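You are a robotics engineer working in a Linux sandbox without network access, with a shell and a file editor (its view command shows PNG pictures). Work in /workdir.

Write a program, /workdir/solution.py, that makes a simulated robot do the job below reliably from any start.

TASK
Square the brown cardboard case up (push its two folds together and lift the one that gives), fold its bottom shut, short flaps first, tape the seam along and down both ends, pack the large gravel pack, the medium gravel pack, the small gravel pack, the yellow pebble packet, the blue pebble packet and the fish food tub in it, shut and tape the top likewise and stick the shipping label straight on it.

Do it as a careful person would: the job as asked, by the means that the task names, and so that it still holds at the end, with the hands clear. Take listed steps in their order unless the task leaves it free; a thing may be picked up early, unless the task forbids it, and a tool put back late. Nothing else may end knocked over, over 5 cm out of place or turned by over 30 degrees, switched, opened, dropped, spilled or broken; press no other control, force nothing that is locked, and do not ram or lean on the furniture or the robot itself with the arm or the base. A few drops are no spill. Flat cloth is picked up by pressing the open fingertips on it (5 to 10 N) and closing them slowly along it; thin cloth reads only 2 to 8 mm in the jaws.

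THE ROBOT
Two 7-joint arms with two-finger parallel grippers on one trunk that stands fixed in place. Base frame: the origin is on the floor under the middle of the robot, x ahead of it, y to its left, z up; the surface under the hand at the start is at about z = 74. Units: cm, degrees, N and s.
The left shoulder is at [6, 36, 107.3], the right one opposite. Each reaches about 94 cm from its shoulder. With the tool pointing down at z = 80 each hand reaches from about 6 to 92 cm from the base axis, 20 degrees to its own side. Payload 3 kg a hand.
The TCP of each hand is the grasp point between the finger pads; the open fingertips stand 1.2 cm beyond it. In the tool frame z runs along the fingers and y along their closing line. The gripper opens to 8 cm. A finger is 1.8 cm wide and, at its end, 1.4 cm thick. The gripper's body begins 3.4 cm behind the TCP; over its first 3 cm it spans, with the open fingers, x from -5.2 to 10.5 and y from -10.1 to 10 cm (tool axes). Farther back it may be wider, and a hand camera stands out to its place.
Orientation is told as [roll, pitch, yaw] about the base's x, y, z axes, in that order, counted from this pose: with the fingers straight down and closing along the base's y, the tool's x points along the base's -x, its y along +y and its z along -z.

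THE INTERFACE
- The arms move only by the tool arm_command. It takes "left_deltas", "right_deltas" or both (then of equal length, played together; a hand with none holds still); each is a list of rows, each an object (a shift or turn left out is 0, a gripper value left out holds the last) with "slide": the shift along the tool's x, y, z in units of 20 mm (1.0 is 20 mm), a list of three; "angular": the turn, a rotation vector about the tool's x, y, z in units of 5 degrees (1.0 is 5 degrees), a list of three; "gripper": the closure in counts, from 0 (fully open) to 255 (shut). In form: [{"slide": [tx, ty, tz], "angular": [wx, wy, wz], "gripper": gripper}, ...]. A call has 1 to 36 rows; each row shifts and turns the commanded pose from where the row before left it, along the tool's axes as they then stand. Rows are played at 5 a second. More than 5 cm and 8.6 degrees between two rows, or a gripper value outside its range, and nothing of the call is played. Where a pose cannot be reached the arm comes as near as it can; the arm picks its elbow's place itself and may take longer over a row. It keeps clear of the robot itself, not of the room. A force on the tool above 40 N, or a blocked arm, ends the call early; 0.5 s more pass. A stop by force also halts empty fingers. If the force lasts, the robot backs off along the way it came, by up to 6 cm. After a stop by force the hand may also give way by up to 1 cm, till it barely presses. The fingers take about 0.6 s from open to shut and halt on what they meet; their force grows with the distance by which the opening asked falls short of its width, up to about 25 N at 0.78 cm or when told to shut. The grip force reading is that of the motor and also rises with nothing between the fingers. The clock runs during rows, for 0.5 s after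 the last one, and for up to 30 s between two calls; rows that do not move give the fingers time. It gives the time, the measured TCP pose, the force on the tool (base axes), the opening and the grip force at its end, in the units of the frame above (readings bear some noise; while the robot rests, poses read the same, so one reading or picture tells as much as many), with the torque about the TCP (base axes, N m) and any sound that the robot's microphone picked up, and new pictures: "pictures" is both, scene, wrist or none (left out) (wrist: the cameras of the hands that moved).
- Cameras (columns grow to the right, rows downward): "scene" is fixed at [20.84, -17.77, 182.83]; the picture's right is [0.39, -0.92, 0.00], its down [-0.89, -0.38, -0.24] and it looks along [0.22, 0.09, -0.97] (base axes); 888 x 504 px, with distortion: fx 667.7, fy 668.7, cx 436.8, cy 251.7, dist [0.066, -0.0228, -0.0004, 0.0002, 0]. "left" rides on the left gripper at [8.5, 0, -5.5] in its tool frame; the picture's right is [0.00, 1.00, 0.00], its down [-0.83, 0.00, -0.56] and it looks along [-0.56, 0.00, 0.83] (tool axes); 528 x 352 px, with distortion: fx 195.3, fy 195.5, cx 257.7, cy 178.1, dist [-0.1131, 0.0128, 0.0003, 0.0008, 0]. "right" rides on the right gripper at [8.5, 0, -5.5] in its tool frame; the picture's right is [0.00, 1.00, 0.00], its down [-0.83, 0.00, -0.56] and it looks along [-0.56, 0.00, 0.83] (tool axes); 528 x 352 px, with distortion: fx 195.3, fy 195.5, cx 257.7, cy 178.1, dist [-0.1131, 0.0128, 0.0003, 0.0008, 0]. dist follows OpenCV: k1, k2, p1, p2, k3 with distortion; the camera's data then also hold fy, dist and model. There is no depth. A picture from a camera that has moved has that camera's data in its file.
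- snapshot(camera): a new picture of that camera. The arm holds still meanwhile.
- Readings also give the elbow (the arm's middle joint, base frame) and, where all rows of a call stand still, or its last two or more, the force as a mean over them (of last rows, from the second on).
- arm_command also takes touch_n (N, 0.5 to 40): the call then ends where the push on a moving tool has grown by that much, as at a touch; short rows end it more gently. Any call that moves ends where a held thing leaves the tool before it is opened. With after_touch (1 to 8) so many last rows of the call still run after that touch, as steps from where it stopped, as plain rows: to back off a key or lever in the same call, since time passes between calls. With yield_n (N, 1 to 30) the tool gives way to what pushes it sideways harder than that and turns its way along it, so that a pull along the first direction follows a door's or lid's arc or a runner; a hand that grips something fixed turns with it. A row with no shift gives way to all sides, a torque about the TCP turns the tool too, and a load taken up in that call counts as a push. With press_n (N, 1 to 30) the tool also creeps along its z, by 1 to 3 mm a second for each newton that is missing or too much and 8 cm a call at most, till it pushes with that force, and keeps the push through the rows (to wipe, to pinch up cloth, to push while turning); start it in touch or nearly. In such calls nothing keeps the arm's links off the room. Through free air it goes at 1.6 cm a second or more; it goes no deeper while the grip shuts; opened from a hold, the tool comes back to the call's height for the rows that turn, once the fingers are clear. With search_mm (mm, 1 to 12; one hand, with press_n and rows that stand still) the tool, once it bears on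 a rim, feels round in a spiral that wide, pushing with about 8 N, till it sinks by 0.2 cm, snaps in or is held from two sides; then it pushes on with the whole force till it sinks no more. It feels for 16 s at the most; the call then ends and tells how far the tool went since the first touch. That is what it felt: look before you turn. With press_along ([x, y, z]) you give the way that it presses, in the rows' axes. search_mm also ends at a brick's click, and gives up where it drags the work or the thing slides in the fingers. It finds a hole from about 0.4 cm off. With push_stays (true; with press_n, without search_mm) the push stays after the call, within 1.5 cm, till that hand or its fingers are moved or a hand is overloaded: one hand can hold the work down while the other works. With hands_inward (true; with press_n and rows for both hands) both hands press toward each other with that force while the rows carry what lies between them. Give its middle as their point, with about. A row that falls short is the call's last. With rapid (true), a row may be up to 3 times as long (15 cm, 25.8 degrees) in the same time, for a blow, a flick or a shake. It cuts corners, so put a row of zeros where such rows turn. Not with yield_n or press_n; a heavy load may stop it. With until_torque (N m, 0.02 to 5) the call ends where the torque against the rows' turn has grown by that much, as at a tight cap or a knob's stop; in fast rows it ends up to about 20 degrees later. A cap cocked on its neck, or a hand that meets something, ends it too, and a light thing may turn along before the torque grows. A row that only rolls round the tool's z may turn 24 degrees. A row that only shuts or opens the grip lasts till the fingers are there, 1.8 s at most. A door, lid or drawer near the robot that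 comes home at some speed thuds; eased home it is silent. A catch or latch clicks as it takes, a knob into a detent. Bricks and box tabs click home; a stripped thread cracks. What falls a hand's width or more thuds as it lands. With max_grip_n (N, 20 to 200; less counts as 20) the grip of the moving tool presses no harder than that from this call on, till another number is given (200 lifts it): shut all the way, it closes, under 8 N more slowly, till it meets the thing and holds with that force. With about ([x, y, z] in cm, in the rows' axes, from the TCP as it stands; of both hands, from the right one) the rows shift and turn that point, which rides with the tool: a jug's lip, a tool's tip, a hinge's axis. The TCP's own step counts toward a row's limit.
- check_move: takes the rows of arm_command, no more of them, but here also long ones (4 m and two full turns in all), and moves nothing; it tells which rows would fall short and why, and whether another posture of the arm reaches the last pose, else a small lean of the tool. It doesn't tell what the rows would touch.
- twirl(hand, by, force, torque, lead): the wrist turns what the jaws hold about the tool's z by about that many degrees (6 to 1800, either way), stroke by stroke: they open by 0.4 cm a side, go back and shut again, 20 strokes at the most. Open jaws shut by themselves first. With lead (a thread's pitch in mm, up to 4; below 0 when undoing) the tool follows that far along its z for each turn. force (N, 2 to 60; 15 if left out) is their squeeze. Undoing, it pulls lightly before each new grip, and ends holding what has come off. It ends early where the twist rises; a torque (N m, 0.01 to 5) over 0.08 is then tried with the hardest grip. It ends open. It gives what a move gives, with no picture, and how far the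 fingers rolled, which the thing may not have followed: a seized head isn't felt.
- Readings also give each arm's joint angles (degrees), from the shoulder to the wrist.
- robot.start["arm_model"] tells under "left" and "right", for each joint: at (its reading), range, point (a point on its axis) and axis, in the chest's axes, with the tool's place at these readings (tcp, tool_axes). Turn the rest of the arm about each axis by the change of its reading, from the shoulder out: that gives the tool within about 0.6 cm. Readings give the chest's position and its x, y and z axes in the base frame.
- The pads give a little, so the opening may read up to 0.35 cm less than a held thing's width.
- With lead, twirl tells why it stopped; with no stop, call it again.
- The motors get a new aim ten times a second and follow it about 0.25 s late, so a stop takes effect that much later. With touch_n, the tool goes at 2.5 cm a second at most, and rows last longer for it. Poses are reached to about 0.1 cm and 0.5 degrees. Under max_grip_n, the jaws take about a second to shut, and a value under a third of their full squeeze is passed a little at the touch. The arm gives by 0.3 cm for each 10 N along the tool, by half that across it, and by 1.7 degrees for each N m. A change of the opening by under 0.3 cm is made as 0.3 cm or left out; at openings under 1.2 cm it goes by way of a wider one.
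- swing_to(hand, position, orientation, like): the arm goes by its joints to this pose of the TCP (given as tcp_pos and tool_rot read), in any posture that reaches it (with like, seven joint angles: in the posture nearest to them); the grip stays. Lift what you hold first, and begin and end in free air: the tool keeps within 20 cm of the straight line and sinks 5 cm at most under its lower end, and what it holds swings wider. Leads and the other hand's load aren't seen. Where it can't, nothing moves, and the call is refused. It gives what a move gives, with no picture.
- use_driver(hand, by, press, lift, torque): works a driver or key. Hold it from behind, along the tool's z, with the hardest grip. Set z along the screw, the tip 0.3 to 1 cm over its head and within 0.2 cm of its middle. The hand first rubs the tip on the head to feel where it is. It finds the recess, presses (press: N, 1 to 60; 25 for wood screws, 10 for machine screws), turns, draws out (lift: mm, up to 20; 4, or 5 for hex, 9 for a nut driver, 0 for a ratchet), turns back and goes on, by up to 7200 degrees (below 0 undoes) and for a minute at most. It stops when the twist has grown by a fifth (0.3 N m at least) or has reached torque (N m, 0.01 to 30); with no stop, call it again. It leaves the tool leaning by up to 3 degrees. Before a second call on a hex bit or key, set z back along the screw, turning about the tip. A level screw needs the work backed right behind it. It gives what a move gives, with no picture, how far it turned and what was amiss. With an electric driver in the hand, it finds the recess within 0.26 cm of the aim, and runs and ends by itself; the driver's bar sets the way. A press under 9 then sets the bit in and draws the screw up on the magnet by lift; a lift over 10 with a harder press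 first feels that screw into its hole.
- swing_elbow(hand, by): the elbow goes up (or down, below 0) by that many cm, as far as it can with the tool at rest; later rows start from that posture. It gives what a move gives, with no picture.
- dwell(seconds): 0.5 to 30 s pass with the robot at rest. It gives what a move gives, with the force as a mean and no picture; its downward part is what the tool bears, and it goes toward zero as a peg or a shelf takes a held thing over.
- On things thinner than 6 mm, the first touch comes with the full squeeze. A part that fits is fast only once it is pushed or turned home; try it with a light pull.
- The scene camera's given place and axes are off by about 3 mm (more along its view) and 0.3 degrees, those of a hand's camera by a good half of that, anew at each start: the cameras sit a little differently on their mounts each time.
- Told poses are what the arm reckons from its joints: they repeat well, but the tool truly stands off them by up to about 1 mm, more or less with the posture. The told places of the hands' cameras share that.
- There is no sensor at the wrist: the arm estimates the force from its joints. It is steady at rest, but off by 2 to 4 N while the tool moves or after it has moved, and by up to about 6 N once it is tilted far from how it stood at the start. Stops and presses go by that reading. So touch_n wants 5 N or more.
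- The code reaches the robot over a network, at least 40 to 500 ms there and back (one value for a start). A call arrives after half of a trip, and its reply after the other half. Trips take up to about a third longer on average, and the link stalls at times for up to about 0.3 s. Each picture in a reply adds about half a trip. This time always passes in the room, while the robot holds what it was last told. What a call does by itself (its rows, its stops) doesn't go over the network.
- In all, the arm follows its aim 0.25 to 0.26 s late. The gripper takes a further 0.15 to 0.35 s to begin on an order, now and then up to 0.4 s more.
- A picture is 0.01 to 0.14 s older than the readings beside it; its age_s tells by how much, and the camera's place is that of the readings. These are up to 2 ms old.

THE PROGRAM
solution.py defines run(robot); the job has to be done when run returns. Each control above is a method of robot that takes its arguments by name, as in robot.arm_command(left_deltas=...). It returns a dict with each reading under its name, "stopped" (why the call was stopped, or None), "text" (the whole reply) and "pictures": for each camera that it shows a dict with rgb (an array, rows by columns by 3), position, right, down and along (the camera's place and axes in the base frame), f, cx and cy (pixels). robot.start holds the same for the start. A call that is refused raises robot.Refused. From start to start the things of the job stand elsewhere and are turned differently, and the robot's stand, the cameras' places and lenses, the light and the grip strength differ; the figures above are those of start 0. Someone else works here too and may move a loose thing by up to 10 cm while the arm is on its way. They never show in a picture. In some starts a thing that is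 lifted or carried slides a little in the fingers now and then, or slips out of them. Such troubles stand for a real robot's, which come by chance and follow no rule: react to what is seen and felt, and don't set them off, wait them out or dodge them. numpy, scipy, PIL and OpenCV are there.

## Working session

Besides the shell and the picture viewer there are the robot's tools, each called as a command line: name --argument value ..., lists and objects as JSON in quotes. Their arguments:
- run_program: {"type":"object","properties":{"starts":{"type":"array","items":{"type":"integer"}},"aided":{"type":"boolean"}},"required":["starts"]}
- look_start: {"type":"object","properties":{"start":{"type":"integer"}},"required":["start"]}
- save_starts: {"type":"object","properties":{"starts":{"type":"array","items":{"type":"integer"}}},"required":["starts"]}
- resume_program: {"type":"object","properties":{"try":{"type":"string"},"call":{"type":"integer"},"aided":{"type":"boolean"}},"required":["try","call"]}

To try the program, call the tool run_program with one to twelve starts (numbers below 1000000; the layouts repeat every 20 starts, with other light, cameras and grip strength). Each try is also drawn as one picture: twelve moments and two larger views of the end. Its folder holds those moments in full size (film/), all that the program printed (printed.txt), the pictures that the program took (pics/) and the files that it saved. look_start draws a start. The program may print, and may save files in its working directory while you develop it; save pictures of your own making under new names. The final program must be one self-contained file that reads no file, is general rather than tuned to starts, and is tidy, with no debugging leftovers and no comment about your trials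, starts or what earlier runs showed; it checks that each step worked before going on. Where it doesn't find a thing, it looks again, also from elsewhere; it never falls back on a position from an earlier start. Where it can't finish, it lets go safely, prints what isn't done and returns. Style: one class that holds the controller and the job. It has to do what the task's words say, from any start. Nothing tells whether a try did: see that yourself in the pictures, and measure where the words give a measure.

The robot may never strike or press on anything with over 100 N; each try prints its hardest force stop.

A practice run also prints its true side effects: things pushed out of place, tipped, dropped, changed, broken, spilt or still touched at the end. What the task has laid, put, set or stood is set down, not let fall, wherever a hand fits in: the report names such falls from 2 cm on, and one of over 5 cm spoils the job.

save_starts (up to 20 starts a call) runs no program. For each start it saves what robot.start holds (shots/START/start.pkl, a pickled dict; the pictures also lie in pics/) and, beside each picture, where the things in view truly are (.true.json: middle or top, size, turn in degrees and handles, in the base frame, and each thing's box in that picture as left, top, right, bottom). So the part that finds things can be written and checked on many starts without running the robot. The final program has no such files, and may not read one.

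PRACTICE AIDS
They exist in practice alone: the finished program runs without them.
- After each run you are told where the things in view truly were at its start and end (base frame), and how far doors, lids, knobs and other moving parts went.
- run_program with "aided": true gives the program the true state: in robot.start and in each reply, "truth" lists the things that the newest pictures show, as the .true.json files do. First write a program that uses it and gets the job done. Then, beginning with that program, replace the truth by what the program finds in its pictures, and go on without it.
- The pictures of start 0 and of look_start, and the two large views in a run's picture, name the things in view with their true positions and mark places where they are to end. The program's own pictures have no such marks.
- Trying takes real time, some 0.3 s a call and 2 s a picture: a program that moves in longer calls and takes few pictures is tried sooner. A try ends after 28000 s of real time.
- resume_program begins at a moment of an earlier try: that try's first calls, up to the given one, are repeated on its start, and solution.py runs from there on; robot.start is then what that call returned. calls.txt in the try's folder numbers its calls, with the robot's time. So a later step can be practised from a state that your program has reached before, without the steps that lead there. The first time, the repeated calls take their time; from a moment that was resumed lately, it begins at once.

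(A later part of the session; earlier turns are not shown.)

```bash
cd /workdir; cat src/ab_see.py src/c_look.py src/j_job.py
```

```text
# ---- shapes: lists of convex parts, each given by its corners ----

def block(xs, ys, zs):
    return np.array(list(itertools.product(xs, ys, zs)), float)


def drum(x, y, radius, zs):
    return np.array([(x + radius * cos(a), y + radius * sin(a), z) for a in range(0, 360, 20) for z in zs])


def placed(site, parts):
    turn, origin = rz(site[2]).T, vec(site[0], site[1], TABLE)
    return [part @ turn + origin for part in parts]


def case_shape(turns, bottom, top, shear=0.0):
    """The case after so many quarter turns about its length (0: upright, 2: bottom up).
    bottom and top are the angles of the short and the long flaps, 90 when shut."""
    x, y, z = HALF_WIDTH - 0.1, HALF_LENGTH - 0.1, 5.0
    parts = [block((-x, x), (-y, y), (-z,))] if bottom[1] > 80 else []
    for s in (1, -1):
        parts += [block((s * x,), (-y, y), (-z, z)), block((-x, x), (s * y,), (-z, z))]
        for end, (short, long) in ((1, top), (-1, bottom)):
            parts.append(np.array([(u, s * (y - r * sin(short)), end * (z - 0.3 + r * cos(short)))
                                   for u in (0.2 - x, x - 0.2) for r in (0, 8)]))
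            parts.append(np.array([(s * (x - r * sin(long)), v, end * (z + r * cos(long)))
                                   for v in (0.2 - y, y - 0.2) for r in (0, 8)]))
    turn = ry(90 * turns) @ np.array([[cos(shear), 0, 0], [sin(shear), 1, 0], [0, 0, 1]])
    return [part @ turn.T + vec(0, 0, MIDDLE[turns]) for part in parts]


def pillow(size):
    """A pack with rounded edges that lies on the tray."""
    ball = np.array([p / np.linalg.norm(p) for p in block(*[(-1, 0, 1)] * 3) if p.any()])
    core = block(*[(1 - side / 2, side / 2 - 1) for side in size]) + vec(0, 0, TRAY_FLOOR + size[2] / 2)
    return [(core[:, None] + ball).reshape(-1, 3)]


MIDDLE = (5.15, 8.3, 13.0, 8.3)     # the height of the case's middle after 0 to 3 quarter turns
FLAT = [block((-13, 13), (-40.35, -0.15), (0.1, 0.6))]     # from the middle of its left fold
GUN = [block((-15.3, -1), (-2.85, -0.55), (1.5, 4.3)), drum(3.8, 0.85, 5.35, (0.5, 5.3))]
FEEDER = [block((-2.4, 9.4), (-6, 6), (0, FEEDER_TOP - 0.1))]   # from the middle of the label on it


# How the tape gun can rest: its roll about the handle, its pitch and the height of its middle. It belongs in the first.
STANCES = ((0, 0, 2.9), (180, 0, 2.9), (90, -6.6, 4.6), (-90, -20, 4.8), (-90, 48, 8.7))


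def gun_at(site, stance):
    """The coloured parts of the tape gun, and the plate that hides some of them when it is upturned."""
    roll, pitch, height = stance
    plate = [np.array([(-3.7, -3.2, 0), (-3.7, 2, 0), (6.8, 2, 0), (14.2, -5.2, 0), (4.4, -5.4, 0)])] * (roll == 180)
    parts = GUN + [drum(14.1, -5.05, 1.2, (0.5, 5.3))] * (abs(roll) == 90)
    return tuple(placed(site, [(part - vec(0, 0, 2.9)) @ (ry(pitch) @ rx(roll)).T + vec(0, 0, height) for part in group])
                 for group in (parts, plate))


def label_shape(z):
    return [block((-LABEL[0] / 2, LABEL[0] / 2), (-LABEL[1] / 2, LABEL[1] / 2), (z,))]


def feeder_at(site):
    return placed(site, FEEDER), placed(site, label_shape(FEEDER_TOP))


# ---- vision ----
# A view is a picture without its distortion. Its tone holds, per pixel, how much redder, bluer and
# brighter than the table it is (as logarithms). Evidence is a map from -1 (not the thing) to 1 (the thing).

def make_view(picture, pose, opening):
    lens = np.array([[picture['f'], 0, picture['cx']], [0, picture['fy'], picture['cy']], [0, 0, 1]])
    plain, size = np.array([[200, 0, 360], [0, 200, 225], [0, 0, 1.0]]), (720, 450)
    maps = cv2.initUndistortRectifyMap(lens, np.array(picture['dist']), None, plain, size, cv2.CV_32FC1)
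    rgb = np.log(cv2.remap(cv2.GaussianBlur(picture['rgb'].astype(np.float32), (0, 0), 0.6), *maps, cv2.INTER_LINEAR) + 3)
    view = {'eye': vec(*picture['position']), 'lens': plain @ np.array([picture[k] for k in ('right', 'down', 'along')]),
            'tone': np.dstack([rgb[..., 0] - rgb[..., 1], rgb[..., 2] - rgb[..., 1], rgb[..., 1]]),
            'seen': cv2.remap(np.ones(picture['rgb'].shape[:2], np.float32), *maps, cv2.INTER_LINEAR) > 0.99}
    hand = [block((-2.2, 2.2), (-11, 11), (-3.5, -5))]
    for s in (1, -1):
        inner = s * (opening / 2 - 0.2)
        hand.append(np.vstack([block((-1.0, 1.1), (inner, inner + s * 1.8), (-1.2, 1.3)),
                               block((-1.0, 1.1), (inner + s * 0.6, inner + s * 3.2), (-3.4,))]))
    view['seen'] &= outline(view, [part @ pose[1].T + pose[0] for part in hand]) == 0
    return view


def pixels(view, points):
    p = (np.asarray(points, float) - view['eye']) @ view['lens'].T
    return p[..., :2] / np.maximum(p[..., 2:], 0.5)


def outline(view, parts, holes=()):
    """The mask of the pixels that the parts cover."""
    mask = np.zeros(view['seen'].shape, np.uint8)
    for value, group in ((1, parts), (0, holes)):
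        for points in group:
            cv2.fillConvexPoly(mask, cv2.convexHull(np.int32(np.round(16 * pixels(view, points)))), value, shift=4)
    return mask


def sample(view, image, points):
    """The image's values at points in the room; nan where they are not seen."""
    uv = np.float32(pixels(view, points))
    values = cv2.remap(image, uv[..., 0], uv[..., 1], cv2.INTER_LINEAR)
    values[cv2.remap(np.uint8(view['seen']), uv[..., 0], uv[..., 1], cv2.INTER_NEAREST) == 0] = np.nan
    return values


def table_tone(view):
    """The table is the least warm of the large bright areas on the bench."""
    tones = view['tone'][view['seen'] & (outline(view, placed((0, 0, 0), [block((42, 68), (-66, 36), (0,))])) > 0)]
    tones = tones[tones[:, 2] > np.percentile(tones[:, 2], 30)]
    warmth = tones[:, 0] - tones[:, 1]
    return np.median(tones[abs(warmth - np.percentile(warmth, 25)) < 0.1], axis=0)


def table_edge(views):
    """The x at which the tone changes most, all along the bench, away from coloured things."""
    xs = np.arange(18, 55, 0.25)
    points = np.array([[(x, y, TABLE) for x in xs] for y in range(-70, 36)])
    tone = np.vstack([sample(view, view['tone'], points) for view in views])
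    tone[cv2.dilate(np.uint8(np.linalg.norm(tone[..., :2], axis=2) > 0.2), np.ones((1, 9), np.uint8)) > 0] = np.nan
    step = sum(tone[:, 8 - k:len(xs) - k] - tone[:, k:len(xs) - 8 + k] for k in range(4)) * (4, 4, 1)
    strength = [np.linalg.norm(np.median(s[np.isfinite(s[:, 0])], axis=0)) if np.isfinite(s[:, 0]).sum() > 60 else 0
                for s in step.transpose(1, 0, 2)]
    return xs[4 + int(np.argmax(strength))]


def tape_lengths(views, site, top):
    """How much of the seam is bare, and how far the tape runs down the left and the right end."""
    def taped(views, line):
        across = np.array([-5, -4, -1.4, -0.8, 0.8, 1.4, 4, 5])[:, None, None] * vec(1, 0, 0)
        points = placed(site, [line + across])[0]
        tone = np.ma.masked_invalid([sample(view, view['tone'], points) for view in views])
        redder, _, brighter = (tone[:, 2:6].mean(axis=1) - tone[:, [0, 1, 6, 7]].mean(axis=1)).mean(axis=0).filled(1).T
        return (redder > 0.025) & (redder + 0.5 * np.maximum(brighter, 0) > 0.055)

    bare = 0.5 * np.sum(~taped(views, np.array([(0, y, top) for y in np.arange(-11.5, 11.6, 0.5)])))
    depths = np.arange(1, 7, 0.25)
    legs = [taped([view], np.array([(0, s * HALF_LENGTH, top - d) for d in depths])) for view, s in zip(views, (1, -1))]
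    return bare, [1 + 0.25 * leg.sum() for leg in legs]


def gun_sag(view, pose):
    """How far the nose of the held tape gun hangs under its line. The gun pivots on its handle's end,
    so the lower rim of its roll moves along an arc. None if the roll is not seen on that arc."""
    dips = np.arange(-8, 24, 0.2)
    arc = np.array([ry(dip) @ vec(13.5, 6.3, -3.8) + vec(-10.3, 0, 1.4) for dip in dips])
    tone = sample(view, view['tone'], (arc @ (pose[1] @ DOWN @ ry(21)).T + pose[0])[None])[0]
    warmth = np.nan_to_num(tone[:, 0] - tone[:, 1], nan=0.2)
    past = np.flatnonzero((np.maximum.accumulate(warmth) > 0.45) & (warmth < 0.12))
    return 27.6 * sin(dips[past[0]] - 1) if len(past) else None


def changed_points(before, after):
    """At how many points two maps of tones differ, thin edges and a change of the whole light apart."""
    change = np.nan_to_num(after - before - np.nanmedian(after - before, axis=(0, 1)))
    changed = np.uint8(np.linalg.norm(cv2.GaussianBlur(change, (0, 0), 1) * (2, 2, 1), axis=2) > 0.45)
    return int(cv2.morphologyEx(changed, cv2.MORPH_OPEN, np.ones((5, 5), np.uint8)).sum())


def above(values, level, softness):
    return np.clip((values - level) / softness, -1, 1)


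def card(tone):
    return np.minimum(above(tone[..., 0] - tone[..., 1], 0.22, 0.15), above(-tone[..., 1], 0.05, 0.05))


def dark(tone):
    return above(-tone[..., 2], 0.7, 0.3)


def black(tone):
    light = np.exp(tone[..., 2])
    around = cv2.GaussianBlur(cv2.dilate(cv2.GaussianBlur(light, (0, 0), 2), np.ones((25, 25))), (0, 0), 10)
    tint = np.abs(cv2.GaussianBlur(tone, (0, 0), 1.5)[..., :2]).max(axis=-1)
    return np.minimum(above(-light / np.clip(around, 0.45, 1), -0.56, 0.3), above(-tint, -0.3, 0.08))


def white(tone):
    return above(tone[..., 1] - tone[..., 0], -0.2, 0.1)


def vivid(tone):
    return np.maximum(above(tone[..., 0] - tone[..., 1], 0.62, 0.15), above(tone[..., 1] - tone[..., 0], 0.45, 0.3))


def yellow(tone):
    fine, coarse = (cv2.GaussianBlur(tone, (0, 0), blur) for blur in (1.2, 3))
    return np.minimum.reduce([above(fine[..., 0] - fine[..., 1], 0.1, 0.11), above(-fine[..., 1], 0.03, 0.05),
                              above(coarse[..., 1] - coarse[..., 0], -0.36, 0.05)])


def blue(tone):
    return above(cv2.GaussianBlur(tone[..., 1], (0, 0), 1.0), 0.17, 0.08)


def red(tone):
    return np.minimum(above(tone[..., 0], 0.45, 0.2), above(-tone[..., 1], -0.08, 0.05))


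def pink(tone):
    return np.minimum(above(tone[..., 0], 0.3, 0.1), above(tone[..., 1], 0.08, 0.05))


def weigh(views, colour):
    return [(view, np.float32(colour(view['tone']) * view['seen'])) for view in views]


def support(evidence, shape):
    """How much evidence the shape covers. A shape is a list of parts, or parts and holes."""
    parts, holes = shape if isinstance(shape, tuple) else (shape, ())
    total = 0.0
    for view, weights in evidence:
        mask = outline(view, parts, holes)
        total += cv2.mean(weights, mask)[0] * cv2.countNonZero(mask)
    return total


def match(evidence, shape, band):
    """From 0 to 1: how well the shape's outline follows an edge of the evidence."""
    parts, holes = shape if isinstance(shape, tuple) else (shape, ())
    inner, outer, brush = [], [], np.ones((2 * band + 1,) * 2, np.uint8)
    for view, weights in evidence:
        mask = outline(view, parts, holes)
        inner.append(weights[(mask > cv2.erode(mask, brush)) & view['seen']])
        outer.append(weights[(mask < cv2.dilate(mask, brush)) & view['seen']])
    inner, outer = np.concatenate(inner), np.concatenate(outer)
    return (inner.mean() - outer.mean()) / 2 if min(len(inner), len(outer)) > 50 else 0.0


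def climb(score, guess, steps, spans=()):
    """The parameters near the guess with the highest score, and that score. With spans, a grid
    of so many steps to each side is searched first."""
    guess, steps = np.array(guess, float), np.array(steps, float)

    def cost(offset):
        return -score(guess + steps * offset)

    spans = list(spans) + [0] * (len(steps) - len(spans))
    best = np.array(min(itertools.product(*[range(-n, n + 1) for n in spans]), key=cost), float)
    for size in (1.0, 0.2):
        simplex = np.vstack([best, best + size * np.eye(len(best))])
        best = minimize(cost, best, method='Nelder-Mead',
                        options={'initial_simplex': simplex, 'xatol': 0.02, 'fatol': 1e9, 'maxfev': 300}).x
    return guess + steps * best, -cost(best)


def fit(evidence, shape, guess, steps, spans=(), band=4):
    """The parameters for which shape(parameters) covers the evidence best, and how well it then matches."""
    found, _ = climb(lambda p: support(evidence, shape(p)), guess, steps, spans)
    return found, match(evidence, shape(found), band)


def contrast(view, weights, corners):
    """From 0 to 1: how much higher the evidence is just inside a convex thing's outline than just outside."""
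    hull = cv2.convexHull(np.float32(pixels(view, corners)))[:, 0]
    hull = np.vstack([hull, hull[:1]])
    run = np.append(0, np.cumsum(np.linalg.norm(np.diff(hull, axis=0), axis=1)))
    rim = np.column_stack([np.interp(np.arange(60) * run[-1] / 60, run, c) for c in hull.T])
    out = (np.roll(rim, -1, 0) - np.roll(rim, 1, 0))[:, ::-1] * (1, -1)
    out /= np.linalg.norm(out, axis=1, keepdims=True) + 1e-9
    uv = np.float32(rim + vec(-5, -3, -1.5, 0.5, 2, 4)[:, None, None] * out * max(0.8, run[-1] / 180))
    values = cv2.remap(weights, uv[..., 0], uv[..., 1], cv2.INTER_LINEAR, borderValue=np.nan)
    return float(np.nansum(values[:3] - values[3:])) / values.size


def settle(view, weights, size, guess, spans=(2, 2, 1)):
    """The site near the guess at which a small thing has the highest contrast, and that contrast."""
    shape = goods_shape(size)
    return climb(lambda p: contrast(view, weights, placed(p, shape)[0]), guess, (0.5, 0.5, 6), spans)


def search(view, weights, size, xs, ys, count=3):
    """The likeliest sites of a small thing in a part of the table, each with its contrast."""
    grid = np.meshgrid(np.arange(*xs, 0.25), np.arange(*ys, 0.25), indexing='ij')
    plan = np.nan_to_num(sample(view, weights, np.dstack([*grid, np.full_like(grid[0], TABLE + 0.7 * size[2])])))
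    u, v = np.meshgrid(*[np.arange(-8, 8.1, 0.25)] * 2, indexing='ij')
    yaws, scores = range(0, 180, 15), []
    for yaw in yaws:
        beyond = np.maximum(abs(u * cos(yaw) + v * sin(yaw)) - size[0] / 2, abs(v * cos(yaw) - u * sin(yaw)) - size[1] / 2)
        inner, outer = (-1.2 < beyond) & (beyond < 0), (0.2 < beyond) & (beyond < 1.6)
        scores.append(cv2.filter2D(plan, -1, inner / inner.sum() - outer / outer.sum()))
    scores, found = np.where(grid[0] > xs[0] + 2.5, scores, -2), []
    for _ in range(count):
        k, i, j = np.unravel_index(scores.argmax(), scores.shape)
        scores[:, np.hypot(grid[0] - grid[0][i, j], grid[1] - grid[1][i, j]) < 5] = -2
        found.append(settle(view, weights, size, (grid[0][i, j], grid[1][i, j], yaws[k])))
    return [(site, quality) for site, quality in found if xs[0] + 1.5 < site[0] < xs[1]]


# name: size, colour, the hand's pitch and roll in the case, and the place of the TCP there
GOODS = {
    'large gravel pack': ((10.8, 5.4, 3.9), black, 10, -28, (-0.9, -6.0, 4.9)),
    'medium gravel pack': ((9.2, 5.0, 3.3), black, 24, 31, (0.5, 5.8, 4.8)),
    'small gravel pack': ((7.0, 4.4, 2.8), black, 24, 0, (0.8, 0.0, 3.0)),
    'yellow pebble packet': ((7.6, 4.7, 2.6), yellow, 8, -20, (-0.8, -6.5, 7.6)),
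    'blue pebble packet': ((7.6, 4.7, 2.6), blue, 10, 21, (-0.8, 6.2, 7.1)),
    'fish food tub': ((4.8, 4.8, 3.8), red, 15, 0, (0.5, 0.0, 6.3)),
}


def goods_shape(size):
    return [drum(0, 0, size[0] / 2, (TRAY_FLOOR, TRAY_FLOOR + size[2]))] if size[0] == size[1] else pillow(size)


    # ---- looking ----

    def picture(self, hand):
        return self.robot.snapshot(camera=hand)['pictures'][hand]

    def look(self, *hands):
        views = []
        for hand in hands:
            view = make_view(self.picture(hand), self.pose(hand), self.width(hand))
            if hand not in self.table:
                self.table[hand] = table_tone(view)
            view['tone'] -= self.table[hand]
            views.append(view)
        return views

    def hover(self, hand, x, y, height):
        """Hold an open hand where its camera has the point (x, y) well in view."""
        self.swing(hand, (vec(x - 2, y, TABLE + height), DOWN))
        if self.width(hand) < 7.5:
            self.grip(hand, OPEN)

    def survey(self):
        """Find the table's edge and the rough places of all things, from high above."""
        for ahead in (0, 12):
            for hand, (p, _) in self.HOME.items():
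                self.hover(hand, p[0] + 2 + ahead, p[1], p[2] - TABLE + ahead / 2)
            views = self.look('left', 'right')
            self.edge = self.edge or table_edge(views)
            self.site, case = fit(weigh(views, card), lambda p: placed(p, FLAT), (52, 0, 0), (5, 5, 12), (4, 4, 2))
            self.gun, gun = fit(weigh(views[1:], vivid), lambda p: placed(p, GUN), (55, -60, 10), (3, 3, 15), (7, 6, 2))
            self.label, label = fit(weigh(views[1:], dark), feeder_at, (70, -50, 0), (3, 3, 10), (6, 5))
            self.goods.update(self.spot_goods(views[0], GOODS, placed(self.site, FLAT), self.site[1] - 5))
            if min(case, gun, label) > 0.3 and len(self.goods) == len(GOODS):
                return
        if min(case, gun, label) <= 0.3 or not self.goods:
            raise Trouble('not all things of the job were found')

    def spot_goods(self, view, names, case, left_of=-80):
        """The sites of those of the named goods that lie free in the view."""
        free = outline(view, case + placed(self.gun, GUN) + placed(self.label, FEEDER))
        free = view['seen'] & (cv2.dilate(free, np.ones((7, 7), np.uint8)) == 0)
        options = []
        for name in names:
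            size, colour = GOODS[name][:2]
            weights = np.float32(np.where(free, colour(view['tone']), np.nan))
            sites = search(view, weights, size, (self.edge, self.edge + 33), (left_of, 50))
            if name in self.goods:
                site, quality = settle(view, weights, size, self.goods[name])
                sites.append((site, quality + 0.15))
            options.append([(name, site, quality - 0.37) for site, quality in sites if quality > 0.37] + [None])
        choices = [[option for option in choice if option] for choice in itertools.product(*options)]
        apart = [choice for choice in choices
                 if all(np.linalg.norm(a[1][:2] - b[1][:2]) > 4.2 for a, b in itertools.combinations(choice, 2))]
        return {name: site for name, site, _ in max(apart, key=lambda choice: sum(option[2] for option in choice))}

    def find(self, what, hands, colour, shapes, guess, stand, least=0.45, band=4):
        """Fit one of several shapes in new pictures, from elsewhere if need be. stand(site, extra) brings the
        cameras over a site. Returns the site, the shape's name and the views, once the thing lies where the
        cameras expected it."""
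        def best(steps, spans=()):
            fits = [(*fit(evidence, shape, guess, steps[:len(guess)], spans, band), name) for name, shape in shapes.items()]
            return max(fits, key=lambda f: f[1])

        extra = 0
        for _ in range(6):
            stand(guess, extra)
            views = self.look(*hands)
            evidence = weigh(views, colour)
            found = best((1.5, 1.5, 4, 4))
            if found[1] < least + 0.1:
                found = max(found, best((3, 3, 15, 4), (8, 8, 12) if extra else (4, 4, 2)), key=lambda f: f[1])
            site, quality, name = found
            if quality < least:
                extra += 5
            elif np.linalg.norm(site[:2] - guess[:2]) < 4:
                return site, name, views
            else:
                guess, extra = site, 0
            if extra > 10:
                break
        raise Trouble('the %s was not seen as it should be' % what)

    def confirm(self, what, hands, colour, shape, site, least, slack=1.4):
        """Look once more just before taking hold of a thing, as someone may have moved it."""
        found, quality = fit(weigh(self.look(*hands), colour), shape, site, (1.5, 1.5, 4), band=9)
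        self.same_place(what, site, found, quality > least, slack)

    @staticmethod
    def same_place(what, site, found, seen, slack=1.4):
        if not seen or np.linalg.norm(found[:2] - site[:2]) > slack:
            raise Trouble('the %s is no longer where it was' % what)

    def beside(self, x, y, height, extra=0):
        """Hold both cameras above the ends of something that high."""
        for hand, s in SIDES:
            self.hover(hand, x - extra / 2, y + 25 * s, min(height + 22, 44) + extra)

    def find_flat(self):
        def stand(site, extra):
            self.beside(*world(site, (0, -20, 0))[:2], 8, extra)

        self.site = self.find('flat case', ('left', 'right'), card, {0: lambda p: placed(p, FLAT)}, self.site, stand)[0]

    def find_case(self, **state):
        """Find the case, which should now be in this state."""
        self.case.update(state)

        def stand(site, extra):
            self.beside(site[0], site[1], max(part[:, 2].max() for part in case_shape(**self.case)), extra)

        shapes = {0: lambda p: placed(p, case_shape(**self.case, shear=p[3]))}
        found, _, views = self.find('case', ('left', 'right'), card, shapes, vec(*self.site, 0), stand, 0.48, 9)
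        self.site, self.shear = found[:3], found[3]
        return views

    def find_gun(self):
        """Find the tape gun. Returns its stance."""
        def stand(site, extra):
            self.hover('right', site[0] - 3 - extra / 2, site[1], 28 + extra)

        shapes = {stance: functools.partial(gun_at, stance=stance) for stance in STANCES}
        self.gun, stance, _ = self.find('tape gun', ('right',), vivid, shapes, vec(*self.gun), stand, 0.32)
        return stance

    def find_label(self):
        def stand(site, extra):
            self.hover('right', site[0] - 3 - extra / 2, site[1], 26 + extra)

        self.label = self.find('label', ('right',), dark, {0: feeder_at}, self.label, stand, 0.3)[0]

    # ---- the job ----

    def tray_edge(self):
        """How far to the right the tray may reach."""
        return min(placed(site, goods_shape(GOODS[name][0]))[0][:, 1].min() for name, site in self.goods.items()) - 2.2

    def bench_place(self):
        """Where both hands reach all of the case, clear of the tray and the label feeder."""
        x = np.clip(self.edge + 19, 46, 52.8)
        return x, min(-21, self.tray_edge() - 25, self.label[1] + 24 if self.label[0] < x + 22 else 0), 0

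    def do_square(self):
        def once():
            self.find_flat()
            gap = self.tray_edge() - max(world(self.site, (x, 0, 0))[1] for x in (-6, 6))
            if gap < 2.5:
                self.drag_flat(self.site, 3.5 - gap)
                self.find_flat()
            goal = np.clip(self.edge + 19.5, 43, 55), min(self.site[1] - 10, -14), 0
            self.square_up(self.site, goal)
            self.site = goal[0], goal[1] - 12, 0

        self.survey()
        self.bench = self.bench_place()
        self.retry(once, 4, lambda: self.back_out('left', 'right'))
        self.find_case(turns=1)

    def look_again(self):
        self.back_out('left', 'right')
        self.find_case()

    def turn_to(self, turns):
        def once():
            now = self.case['turns']
            spot, slant, tilt = {1: ((0, 4), 55, 30 + 15 * ramp(self.site[0], 43, 50)),
                                 2: ((-4, 1), 55, 45), 3: ((-3.5, 5.2), 48, 45)}[now]
            self.roll(self.site, MIDDLE[now], self.bench, MIDDLE[(now + 1) % 4], spot, slant, tilt)

        while self.case['turns'] != turns:
            self.retry(once, 3, self.look_again)
            self.site = self.bench
            self.find_case(turns=(self.case['turns'] + 1) % 4)

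    def do_bottom(self):
        top = MIDDLE[2] + 5.15
        self.turn_to(2)
        if abs(self.shear) > 15:
            raise Trouble('the case is not square')
        self.retry(lambda: self.fold_short_flaps(self.site, top), 2, lambda: self.back_out('left', 'right'))
        self.retry(lambda: self.fold_long_flaps(self.site, top), 2, lambda: self.back_out('left', 'right'))
        self.shift('left', -3, 25, 6)
        self.find_case(bottom=(90, 53))
        self.seal(top, lambda: self.hold_seam(top), {'bottom': (90, 90)})

    def do_pack(self):
        self.turn_to(0)
        self.flare_flaps(self.site, HEIGHT)
        self.shift('left', -3, 25, 6)
        self.find_case(top=(-57, -57))
        self.swing('right', moved(self.HOME['right'], -4, -14, 0))
        self.face_tray()
        self.contents = self.look_into_case()
        for name in GOODS:
            self.pack(name)
        self.find_case()

    def do_top(self):
        self.seal(HEIGHT, lambda: self.shut_top(self.site, HEIGHT), {'top': (90, 90)})

    def do_label(self):
        def take():
            self.find_label()
            self.swing('right', self.at_label(self.label, -4, 15), next(postures))
            self.take_label(self.label)
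            return self.lay_label()

        postures = [[85, 53, -100, 146, 110, 45, 0], [-34, 26, 35, 123, 40, -13, 38]]   # for a near and a far feeder
        postures = itertools.cycle(postures if self.label[0] < 68 else postures[::-1])
        self.hover('left', self.site[0], self.site[1] + 24, 27)
        site = self.retry(take, 3, lambda: self.back_out('right'))
        self.home('left')
        self.press_label(site)
        self.check_label()

    def stand_clear(self):
        """Put down what the hands hold and take them away."""
        for step in (self.let_go_right, self.let_go_left, lambda: self.home('left'), lambda: self.home('right')):
            with contextlib.suppress(Trouble, self.robot.Refused):
                step()

    def work(self):
        steps = [('squaring the case', self.do_square), ('shutting and taping the bottom', self.do_bottom),
                 ('packing the goods', self.do_pack), ('shutting and taping the top', self.do_top),
                 ('sticking on the label', self.do_label)]
        try:
            while steps:
                steps[0][1]()
                steps.pop(0)
            print('The case is packed, taped and labelled.')
        except (Trouble, self.robot.Refused) as trouble:
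            print('Stopped, as %s. Not done: %s.' % (trouble, ', '.join(name for name, _ in steps)))
        self.stand_clear()
```

```bash
cd /workdir; cat src/dev.py src/x22.py src/x23.py src/x14.py mk.sh fin.sh pv.py; ls runs/129_start234 runs/125_start201 | head -80
```

```text
import sys, pickle, os, builtins
_log = open('log.txt', 'w')
def print(*a): builtins.print(*a, file=_log, flush=True)
np.set_printoptions(precision=2, suppress=True, linewidth=200)
def short(n):
    for a, b in (('brown cardboard case ', ''), ('brown cardboard ', ''), (' flap', ''), ('bottom', 'B'), ('top', 'T'), (' wall', 'W'), ('front', 'f'), ('back', 'b'), ('left', 'l'), ('right', 'r'), (' gravel pack', ''), (' pebble packet', ''), ('fish food ', ''), ('blue tape ', ''), ('shipping ', ''), ('order ', ''), (' ', '')): n = n.replace(a, b)
    return n
def f1(v): return '(' + ' '.join('%.1f' % x for x in v) + ')'
def f0(v): return '(' + ' '.join('%.0f' % (x + 0.0) for x in v).replace('-0', '0') + ')'
class Dev(Packer):
    verbose = False
    fmt = '%s=%.0f'
    show = ()
    def T(self, o=None): return {short(t['name']): t for t in (o or self.reply).get('truth') or []}
    def state(self, T):
        s = ' '.join(self.fmt % (k, t['now']) for k, t in sorted(T.items()) if 'now' in t and abs(t['now']) > 0.6 and not (k == 'bW' and ('lW' in T or 'rW' in T)) and not (k == 'rW' and 'lW' in T))
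        if 'gun' in T and 1.5 < self.width('right') < 3:
            p, R = self.pose('right'); s += ' gun' + f1(ry(-21) @ DOWN @ R.T @ (vec(*T['gun']['centre']) - p)) + 't%s' % T['gun'].get('tilt')
        for k in self.show:
            if k in T: s += ' %s%s y%.0f t%s' % (k, f1(T[k].get('centre') or T[k]['top']), T[k].get('yaw', 0), T[k].get('tilt'))
        return s
    def where(self):
        f = sys._getframe(2)
        while f.f_code.co_name in ('go', 'both', 'shift', 'move', 'grip', 'swing', 'wait'): f = f.f_back
        return '%s:%d' % (f.f_code.co_name[:9], f.f_lineno)
    def note(self, hands, extra=''):
        if not self.verbose or self.where() == getattr(self, 'quiet', None): return
        o = self.reply
        heard = [l for l in o['text'].split('\n') if l.startswith('heard')]
        print(self.where(), *['%s%s F%s' % (h[0].upper(), f1(o[h + '_tcp_pos']), f0(o[h + '_contact_force'])) + (' w%.2f' % o[h + '_width'] if 0.05 < o[h + '_width'] < 7.9 else '') for h in hands], self.state(self.T()), extra, *heard)
    def move(self, ways, *a, **k):
        if sys._getframe(1).f_code.co_name == 'move': print('c%d PERSIST' % self.robot.n, self.where(), self.reply['stopped'][:90], f1(self.reply['left_tcp_pos']), f1(self.reply['right_tcp_pos']))
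        try: r = super().move(ways, *a, **k)
        except Trouble as e:
            v, self.verbose = self.verbose, True
            self.note(('left', 'right'), 'c%d TROUBLE ' % self.robot.n + str(e)[:150]); self.verbose = v
            print('    q', f0(self.reply['left_joint angles']), f0(self.reply['right_joint angles']), [l[:200] for l in self.reply['text'].split('\n') if l.startswith(('note', 'short', 'the'))])
            raise
        self.note(ways, 'touch' if r else ''); return r
    def grip(self, hand, *a, **k):
        r = super().grip(hand, *a, **k); self.note((hand,)); return r
    nlook = 0
    KEEP = ('table', 'edge', 'site', 'gun', 'label', 'bench', 'gun_place', 'case', 'goods', 'sag', 'shear', 'contents')
    def save(self): pickle.dump({k: getattr(self, k) for k in self.KEEP}, open('s%04d.pkl' % self.robot.n, 'wb'))
    def restore(self, run, call):
        import glob
        f = max(f for f in glob.glob('/workdir/runs/%s/s[0-9]*.pkl' % run) if int(f[-8:-4]) <= call)
        self.__dict__.update(pickle.load(open(f, 'rb'))); self.robot.n = call
        for h in ('left', 'right'): self.adopt(h)
    def find_case(self, **k):
        r = super().find_case(**k); self.save(); return r
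    def find_gun(self):
        r = super().find_gun(); self.save(); return r
    def pack(self, name):
        self.save(); super().pack(name); self.save()
    def picture(self, hand):
        self.shot = self.robot.snapshot(camera=hand); return self.shot['pictures'][hand]
    def look(self, *hands):
        views = []; self.seenT = {}
        for hand in hands:
            v = super().look(hand)[0]; views.append(v); self.seenT.update(self.T(self.shot)); self.nlook += 1
            f = sys._getframe(1); f = f.f_back.f_back if f.f_code.co_name == 'find' else f.f_back if f.f_code.co_name == 'confirm' else f
            pickle.dump(dict(pic=self.shot['pictures'][hand], pose=self.pose(hand), width=self.width(hand), table=self.table[hand], truth=self.T(self.shot), hand=hand, site=self.site, case=dict(self.case), gun=self.gun, label=self.label, edge=self.edge), open('v%02d_%s_%s.pkl' % (self.nlook, f.f_code.co_name, hand), 'wb'))
        return views
    def true_site(self, what):
        T = self.seenT
        try:
            if what == 'flat case': return self.true_flat(T)
            if what == 'tape gun': return (*T['gun']['centre'][:2], T['gun']['yaw'])
            if what == 'label': return (*T['label']['centre'][:2], T['label']['yaw'] + 90)
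            if what == 'case':
                l, r = vec(*T['lW']['centre']), vec(*T['rW']['centre']); d = l - r
                return (*((l + r) / 2)[:2], math.degrees(math.atan2(-d[0], d[1])))
            t = T[short(what)]; return (*t['centre'][:2], t['yaw'])
        except KeyError: return (np.nan,) * 3
    def err(self, what, site):
        e = vec(*site) - self.true_site(what); e[2] = wrap(e[2], 180); return f1(e)
    def find(self, what, hands, colour, shapes, guess, stand, least=0.45, band=4):
        site, name, views = super().find(what, hands, colour, shapes, guess, stand, least, band)
        print('c%d %s%s %s err%s q%.2f' % (self.robot.n, what, f1(site), name or '', self.err(what, site[:3]), match(weigh(views, colour), shapes[name](site), band)), self.state(self.seenT) if what == 'case' else '')
        return site, name, views
    def same_place(self, what, site, found, seen, slack=1.4):
        q = sys._getframe(1).f_locals['quality']; d = np.linalg.norm(found[:2] - site[:2])
        self.conf = getattr(self, 'conf', '') + ' %s %.1f/%.2f' % (short(what)[:4], d, q)
        if not seen or d > 1.0: print('c%d confirm' % self.robot.n, what, f1(found - site), 'q%.2f' % q, 'err', self.err(what, site))
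        Packer.same_place(what, site, found, seen, slack)
    def survey(self):
        super().survey(); self.bench = self.bench_place(); self.save(); l = self.true_site('label')
        print('survey edge %.1f (%.1f)' % (self.edge, l[0] - 37.7), 'flat', self.err('flat case', self.site), 'gun', self.err('tape gun', self.gun), 'label', self.err('label', self.label), *[self.err(n, s) for n, s in self.goods.items()], 'bench', f1(self.bench_place()))
    def find_goods(self, name):
        v = super().find_goods(name); self.said = v and '%s err%s' % (short(name), self.err(name, self.goods[name])); return v
    def on_goods(self, name, above=0.0, roll=0.0):
        if roll and above == 0: print('lean', name, roll)
        return super().on_goods(name, above, roll)
    def place(self, name):
        super().place(name); t = self.T().get(short(name))
        print('c%d' % self.robot.n, self.said, t and 'in%s t%s' % (f1(local(self.site, t['centre'])), t['tilt']))
    def look_into_case(self):
        now = super().look_into_case()
        if self.contents is not None: self.conf = getattr(self, 'conf', '') + ' in=%.0f' % (changed_points(self.contents, now) / 16)
        return now
    def see_label(self, views, e):
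        f = super().see_label(views, e); t = self.seenT.get('label'); q = match([(v, w * outline(v, placed(self.site, [block((-8, 8), (e, 12), (HEIGHT,))]))) for v, w in weigh(views, white)], placed(f + vec(0, 0, 90), label_shape(HEIGHT)), 4)
        print('c%d label seen' % self.robot.n, f1(f - self.label_place()), 'q%.2f' % q, 'true', t and (f1(vec(*t['centre'][:2], t['yaw']) - self.label_place()), t['tilt'])); return f
    def check_gun(self):
        try: super().check_gun()
        except Trouble: print('   slid', self.state(self.seenT)); raise
    def truth(self, name=None, cams=('scene', 'left', 'right')):
        T = {}; ims = []
        for c in cams:
            o = self.robot.snapshot(camera=c); p = o['pictures'][c]; T.update(self.T(o))
            ims.append(cv2.resize(p['rgb'], (620, 352), interpolation=cv2.INTER_AREA) if c == 'scene' else p['rgb'])
            if name: pickle.dump((p, o.get('truth')), open(name + '_' + c + '.pkl', 'wb'))
        if name: cv2.imwrite(name + '.png', np.hstack(ims)[:, :, ::-1])
        print('  truth', name, 't=%.0f' % self.reply['clock'], self.state(T))
        return T
    def true_flat(self, T):
        t = T['inside']; yaw = wrap(t['yaw'] + 90); c = vec(*t['top'][:2], 0) + rz(yaw) @ vec(4.5, 12, 0)
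        return c[0], c[1], yaw
class Count:
    def __init__(self, robot): self.r, self.n, self.start, self.Refused = robot, 0, robot.start, robot.Refused
    def __getattr__(self, name):
        def call(**k):
            self.n += 1; return getattr(self.r, name)(**k)
        return call
def run(robot):
    b = Dev(Count(robot))
    try:
        try: main(b)
        finally: print('confirm', getattr(b, 'conf', ''))
    except Trouble as e:
        import traceback; print('ABORT', e, [f.name + ':%d' % f.lineno for f in traceback.extract_tb(e.__traceback__)[2:-2]]); b.truth('abort')
    except Exception:
        import traceback; print(traceback.format_exc()[-900:])
def camframe(target, eye, up=(0, 0, 1)):
    unit = lambda v: np.asarray(v, float) / np.linalg.norm(v)
    al = unit(vec(*target) - vec(*eye)); right = unit(np.cross(al, up)); down = np.cross(al, right)
    Ct = np.column_stack([[0, 1, 0], [-0.83, 0, -0.56], [-0.56, 0, 0.83]]); u, _, vt = np.linalg.svd(Ct)
    R = np.column_stack([right, down, al]) @ (u @ vt).T
    return vec(*eye) - R @ vec(8.5, 0, -5.5), R
def mk(site, top):
    def roller(y, z, slope):
        gun = np.column_stack([(0, cos(slope), -sin(slope)), (0, sin(slope), cos(slope)), (1, 0, 0)])
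        return tool_at(site, vec(0, y, top + z + 0.25) + gun @ vec(-18.9, 3.35, 0), gun @ ry(-21) @ DOWN)
    return roller
def wallpic(b, hand, site, top, name, side=1):
    p = b.robot.snapshot(camera=hand)['pictures'][hand]
    A, B = np.meshgrid(np.arange(-9, 9, .05), np.arange(2, -11, -.05))
    X = np.stack([A, np.full_like(A, side * 12.3), B + top], -1) @ rz(site[2]).T + vec(site[0], site[1], TABLE)
    C = np.column_stack([p['right'], p['down'], p['along']]); Y = (X.reshape(-1, 3) - p['position']) @ C
    uv = cv2.projectPoints(Y, np.zeros(3), np.zeros(3), np.array([[p['f'], 0, p['cx']], [0, p['fy'], p['cy']], [0, 0, 1.]]), np.array(p['dist']))[0].reshape(A.shape + (2,)).astype(np.float32)
    im = cv2.remap(p['rgb'], uv[..., 0], uv[..., 1], cv2.INTER_CUBIC)[:, :, ::-1].copy()
    for k in range(0, 11): cv2.line(im, (0, 40 + 20 * k), (12, 40 + 20 * k), (0, 255, 0), 1)
    cv2.imwrite(name + '.png', im)
def walls(b, site, top, name):
    for hand, s in SIDES:
        b.swing(hand, tool_at(site, (0, s * 20, top + 5), rz(-90 * s) @ DOWN)); b.grip(hand, OPEN)
        wallpic(b, hand, site, top, name + hand, s)
def inside(b, *cams):
    T = b.truth(None, cams or ('scene', 'right', 'left'))
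    if 'lW' in T and 'rW' in T:
        l, r = vec(*T['lW']['centre']), vec(*T['rW']['centre']); d = l - r
        return (*((l + r) / 2)[:2], math.degrees(math.atan2(-d[0], d[1])))
    t = T['inside']; return (*t['top'][:2], wrap(t['yaw'] + 90))
def main(b):
    b.show = ('case',)
    top = MIDDLE[2] + 5.15
    p, rot = b.pose('right')
    b.site = (0, 0, 0); r0 = b.roller(top, -12.3, -5.5, 12)[1]
    yaw = Rotation.from_matrix(rot @ r0.T).as_euler('xyz', degrees=True)[2]
    b.site = (0, 0, yaw); b.site = (*(p - b.roller(top, -12.3, -5.5, 12)[0])[:2], yaw)
    print(b.site, b.roller(top, -12.3, -5.5, 12)[0] - p, b.state(b.truth('t0', ('right', 'scene'))))
    roller = functools.partial(b.roller, top)
    rows = b.rows({'right': [roller(-15.3, -5, 20), roller(-17, 3, 45), roller(-17, 8, 55)]}, 1, 8, {})['right']
    print(len(rows))
    for i in range(0, len(rows), 2):
        o = b.reply = b.robot.arm_command(right_deltas=rows[i:i + 2], pictures='both')
        print(i + 2, f1(o['right_tcp_pos']), f0(o['right_contact_force']), f0(o['left_contact_force']), o['right_width'], o['right_grip_force'], o['stopped'],
              [l for l in o['text'].split('\n') if l.startswith('heard')], b.state(b.T(o)))
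def main(b):
    b.show = ('label', 'case'); b.verbose = True
    p, rot = b.pose('right')
    r0 = b.laying((0, 0, 0), -3.1, 3.5, 60)[1]
    yaw = Rotation.from_matrix(rot @ r0.T).as_euler('xyz', degrees=True)[2]
    site = (*(p - b.laying((0, 0, yaw), -3.1, 3.5, 60)[0])[:2], yaw)
    b.site = (*world(site, (4.15, 0, 0))[:2], yaw)
    print(site, p, b.force('right'), b.width('right'), b.state(b.truth('t0', ('right', 'scene'))))
    go = b.go
    def go2(*a, **k):
        try: return go(*a, **k)
        finally:
            b.nlook += 1; print('      ', b.state(b.truth('t%02d' % b.nlook, ('right', 'scene'))))
    b.go = go2
    b.press_label(site)
def main(b):
    b.survey(); b.ready_gun(); b.show = ('gun',)
    for k, (a, yaw) in enumerate([(-70, 0), (100, 0), (-85, 0), (-100, 0), (115, 0), (0, -70)]):
        try:
            gun = b.gun
            b.swing('right', b.on_handle(gun, 12, 14), [-35, 0, 0, 125, 0, 55, -45])
            b.go('right', b.on_handle(gun, 12), b.on_handle(gun, 4), grip=OPEN)
            b.go('right', b.on_handle(gun), step=0.5, touch_n=12); b.grip('right', SHUT)
            b.go('right', b.on_handle(gun, up=3), step=0.7)
            pl = b.gun_place[0] - 6, b.gun_place[1] - 6 * (a >= 0), b.gun_place[2] + yaw
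            b.go('right', b.on_handle(gun, up=14), step=2)
            try: b.go('right', tool_at(pl, (-3.2, -1.7, 14 if a else 8), rx(a) @ ry(-21) @ DOWN), step=2)
            except Trouble as e: pass
            b.grip('right', OPEN); p, R = b.aim['right']
            try: b.go('right', (p - 5 * R[:, 2] + (0, 0, 3), R))
            except Trouble: pass
            b.back_out('right'); b.wait(1); b.hover('right', *pl[:2], 30)
            t = b.T(b.robot.snapshot(camera='right')).get('gun')
            print('c%d drop' % b.robot.n, a, yaw, t and (f1(vec(*t['centre']) - (*b.gun_place[:2], 74)), t['yaw'], t['tilt']))
            b.gun = b.gun_place; b.ready_gun()
        except Trouble as e:
            print('T', e); b.truth('t%d' % k); b.back_out('right'); b.ready_gun()
#!/bin/bash
# mk.sh x1.py : dev build
cd /workdir/src; cat a_head.py ab_see.py [b-k]_*.py dev.py "$@" > /workdir/solution.py; python3 -c "import ast;ast.parse(open('/workdir/solution.py').read())"
#!/bin/bash
# final build
cd /workdir/src; (cat a_head.py ab_see.py [b-k]_*.py; printf '\n\ndef run(robot):\n    Packer(robot).work()\n') > /workdir/solution.py; python3 -c "import ast;ast.parse(open('/workdir/solution.py').read())"; wc -l /workdir/solution.py
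#!/usr/bin/env python3
# pv.py cols scale file.pkl|png ... -> tmp/a.png
import sys, pickle, cv2, numpy as np, glob, os
if os.path.exists('tmp/a.png'): os.remove('tmp/a.png')
cols, sc = int(sys.argv[1]), float(sys.argv[2]); ims = []
for pat in sys.argv[3:]:
    for f in sorted(glob.glob(pat)):
        if f.endswith('.pkl'):
            d = pickle.load(open(f, 'rb')); im = (d['pic'] if isinstance(d, dict) else d[0])['rgb'][:, :, ::-1].copy()
        else: im = cv2.imread(f)
        im = cv2.resize(im, None, fx=sc, fy=sc, interpolation=cv2.INTER_CUBIC if sc > 1 else cv2.INTER_AREA)
        cv2.putText(im, '/'.join(f.split('/')[-2:])[:40], (2, 12), 0, 0.4, (0, 255, 255), 1); ims.append(im)
h, w = max(i.shape[0] for i in ims), max(i.shape[1] for i in ims)
out = np.zeros((h * -(-len(ims) // cols), w * cols, 3), np.uint8)
for k, im in enumerate(ims): out[k // cols * h:k // cols * h + im.shape[0], k % cols * w:k % cols * w + im.shape[1]] = im
cv2.imwrite('tmp/a.png', out)
runs/125_start201:
calls.txt
film
film.png
pics
printed.txt
solution.py

runs/129_start234:
abort.png
abort_left.pkl
abort_right.pkl
abort_scene.pkl
calls.txt
film
film.png
log.txt
pics
printed.txt
solution.py
t0.png
t01.png
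t01_right.pkl
t01_scene.pkl
t02.png
t02_right.pkl
t02_scene.pkl
t03.png
t03_right.pkl
t03_scene.pkl
t04.png
t04_right.pkl
t04_scene.pkl
t05.png
t05_right.pkl
t05_scene.pkl
t06.png
t06_right.pkl
t06_scene.pkl
t07.png
t07_right.pkl
t07_scene.pkl
t08.png
t08_right.pkl
t08_scene.pkl
t09.png
t09_right.pkl
t09_scene.pkl
t0_right.pkl
t0_scene.pkl
t10.png
t10_right.pkl
t10_scene.pkl
t11.png
t11_right.pkl
t11_scene.pkl
t12.png
t12_right.pkl
t12_scene.pkl
t13.png
t13_right.pkl
t13_scene.pkl
t14.png
t14_right.pkl
t14_scene.pkl
```

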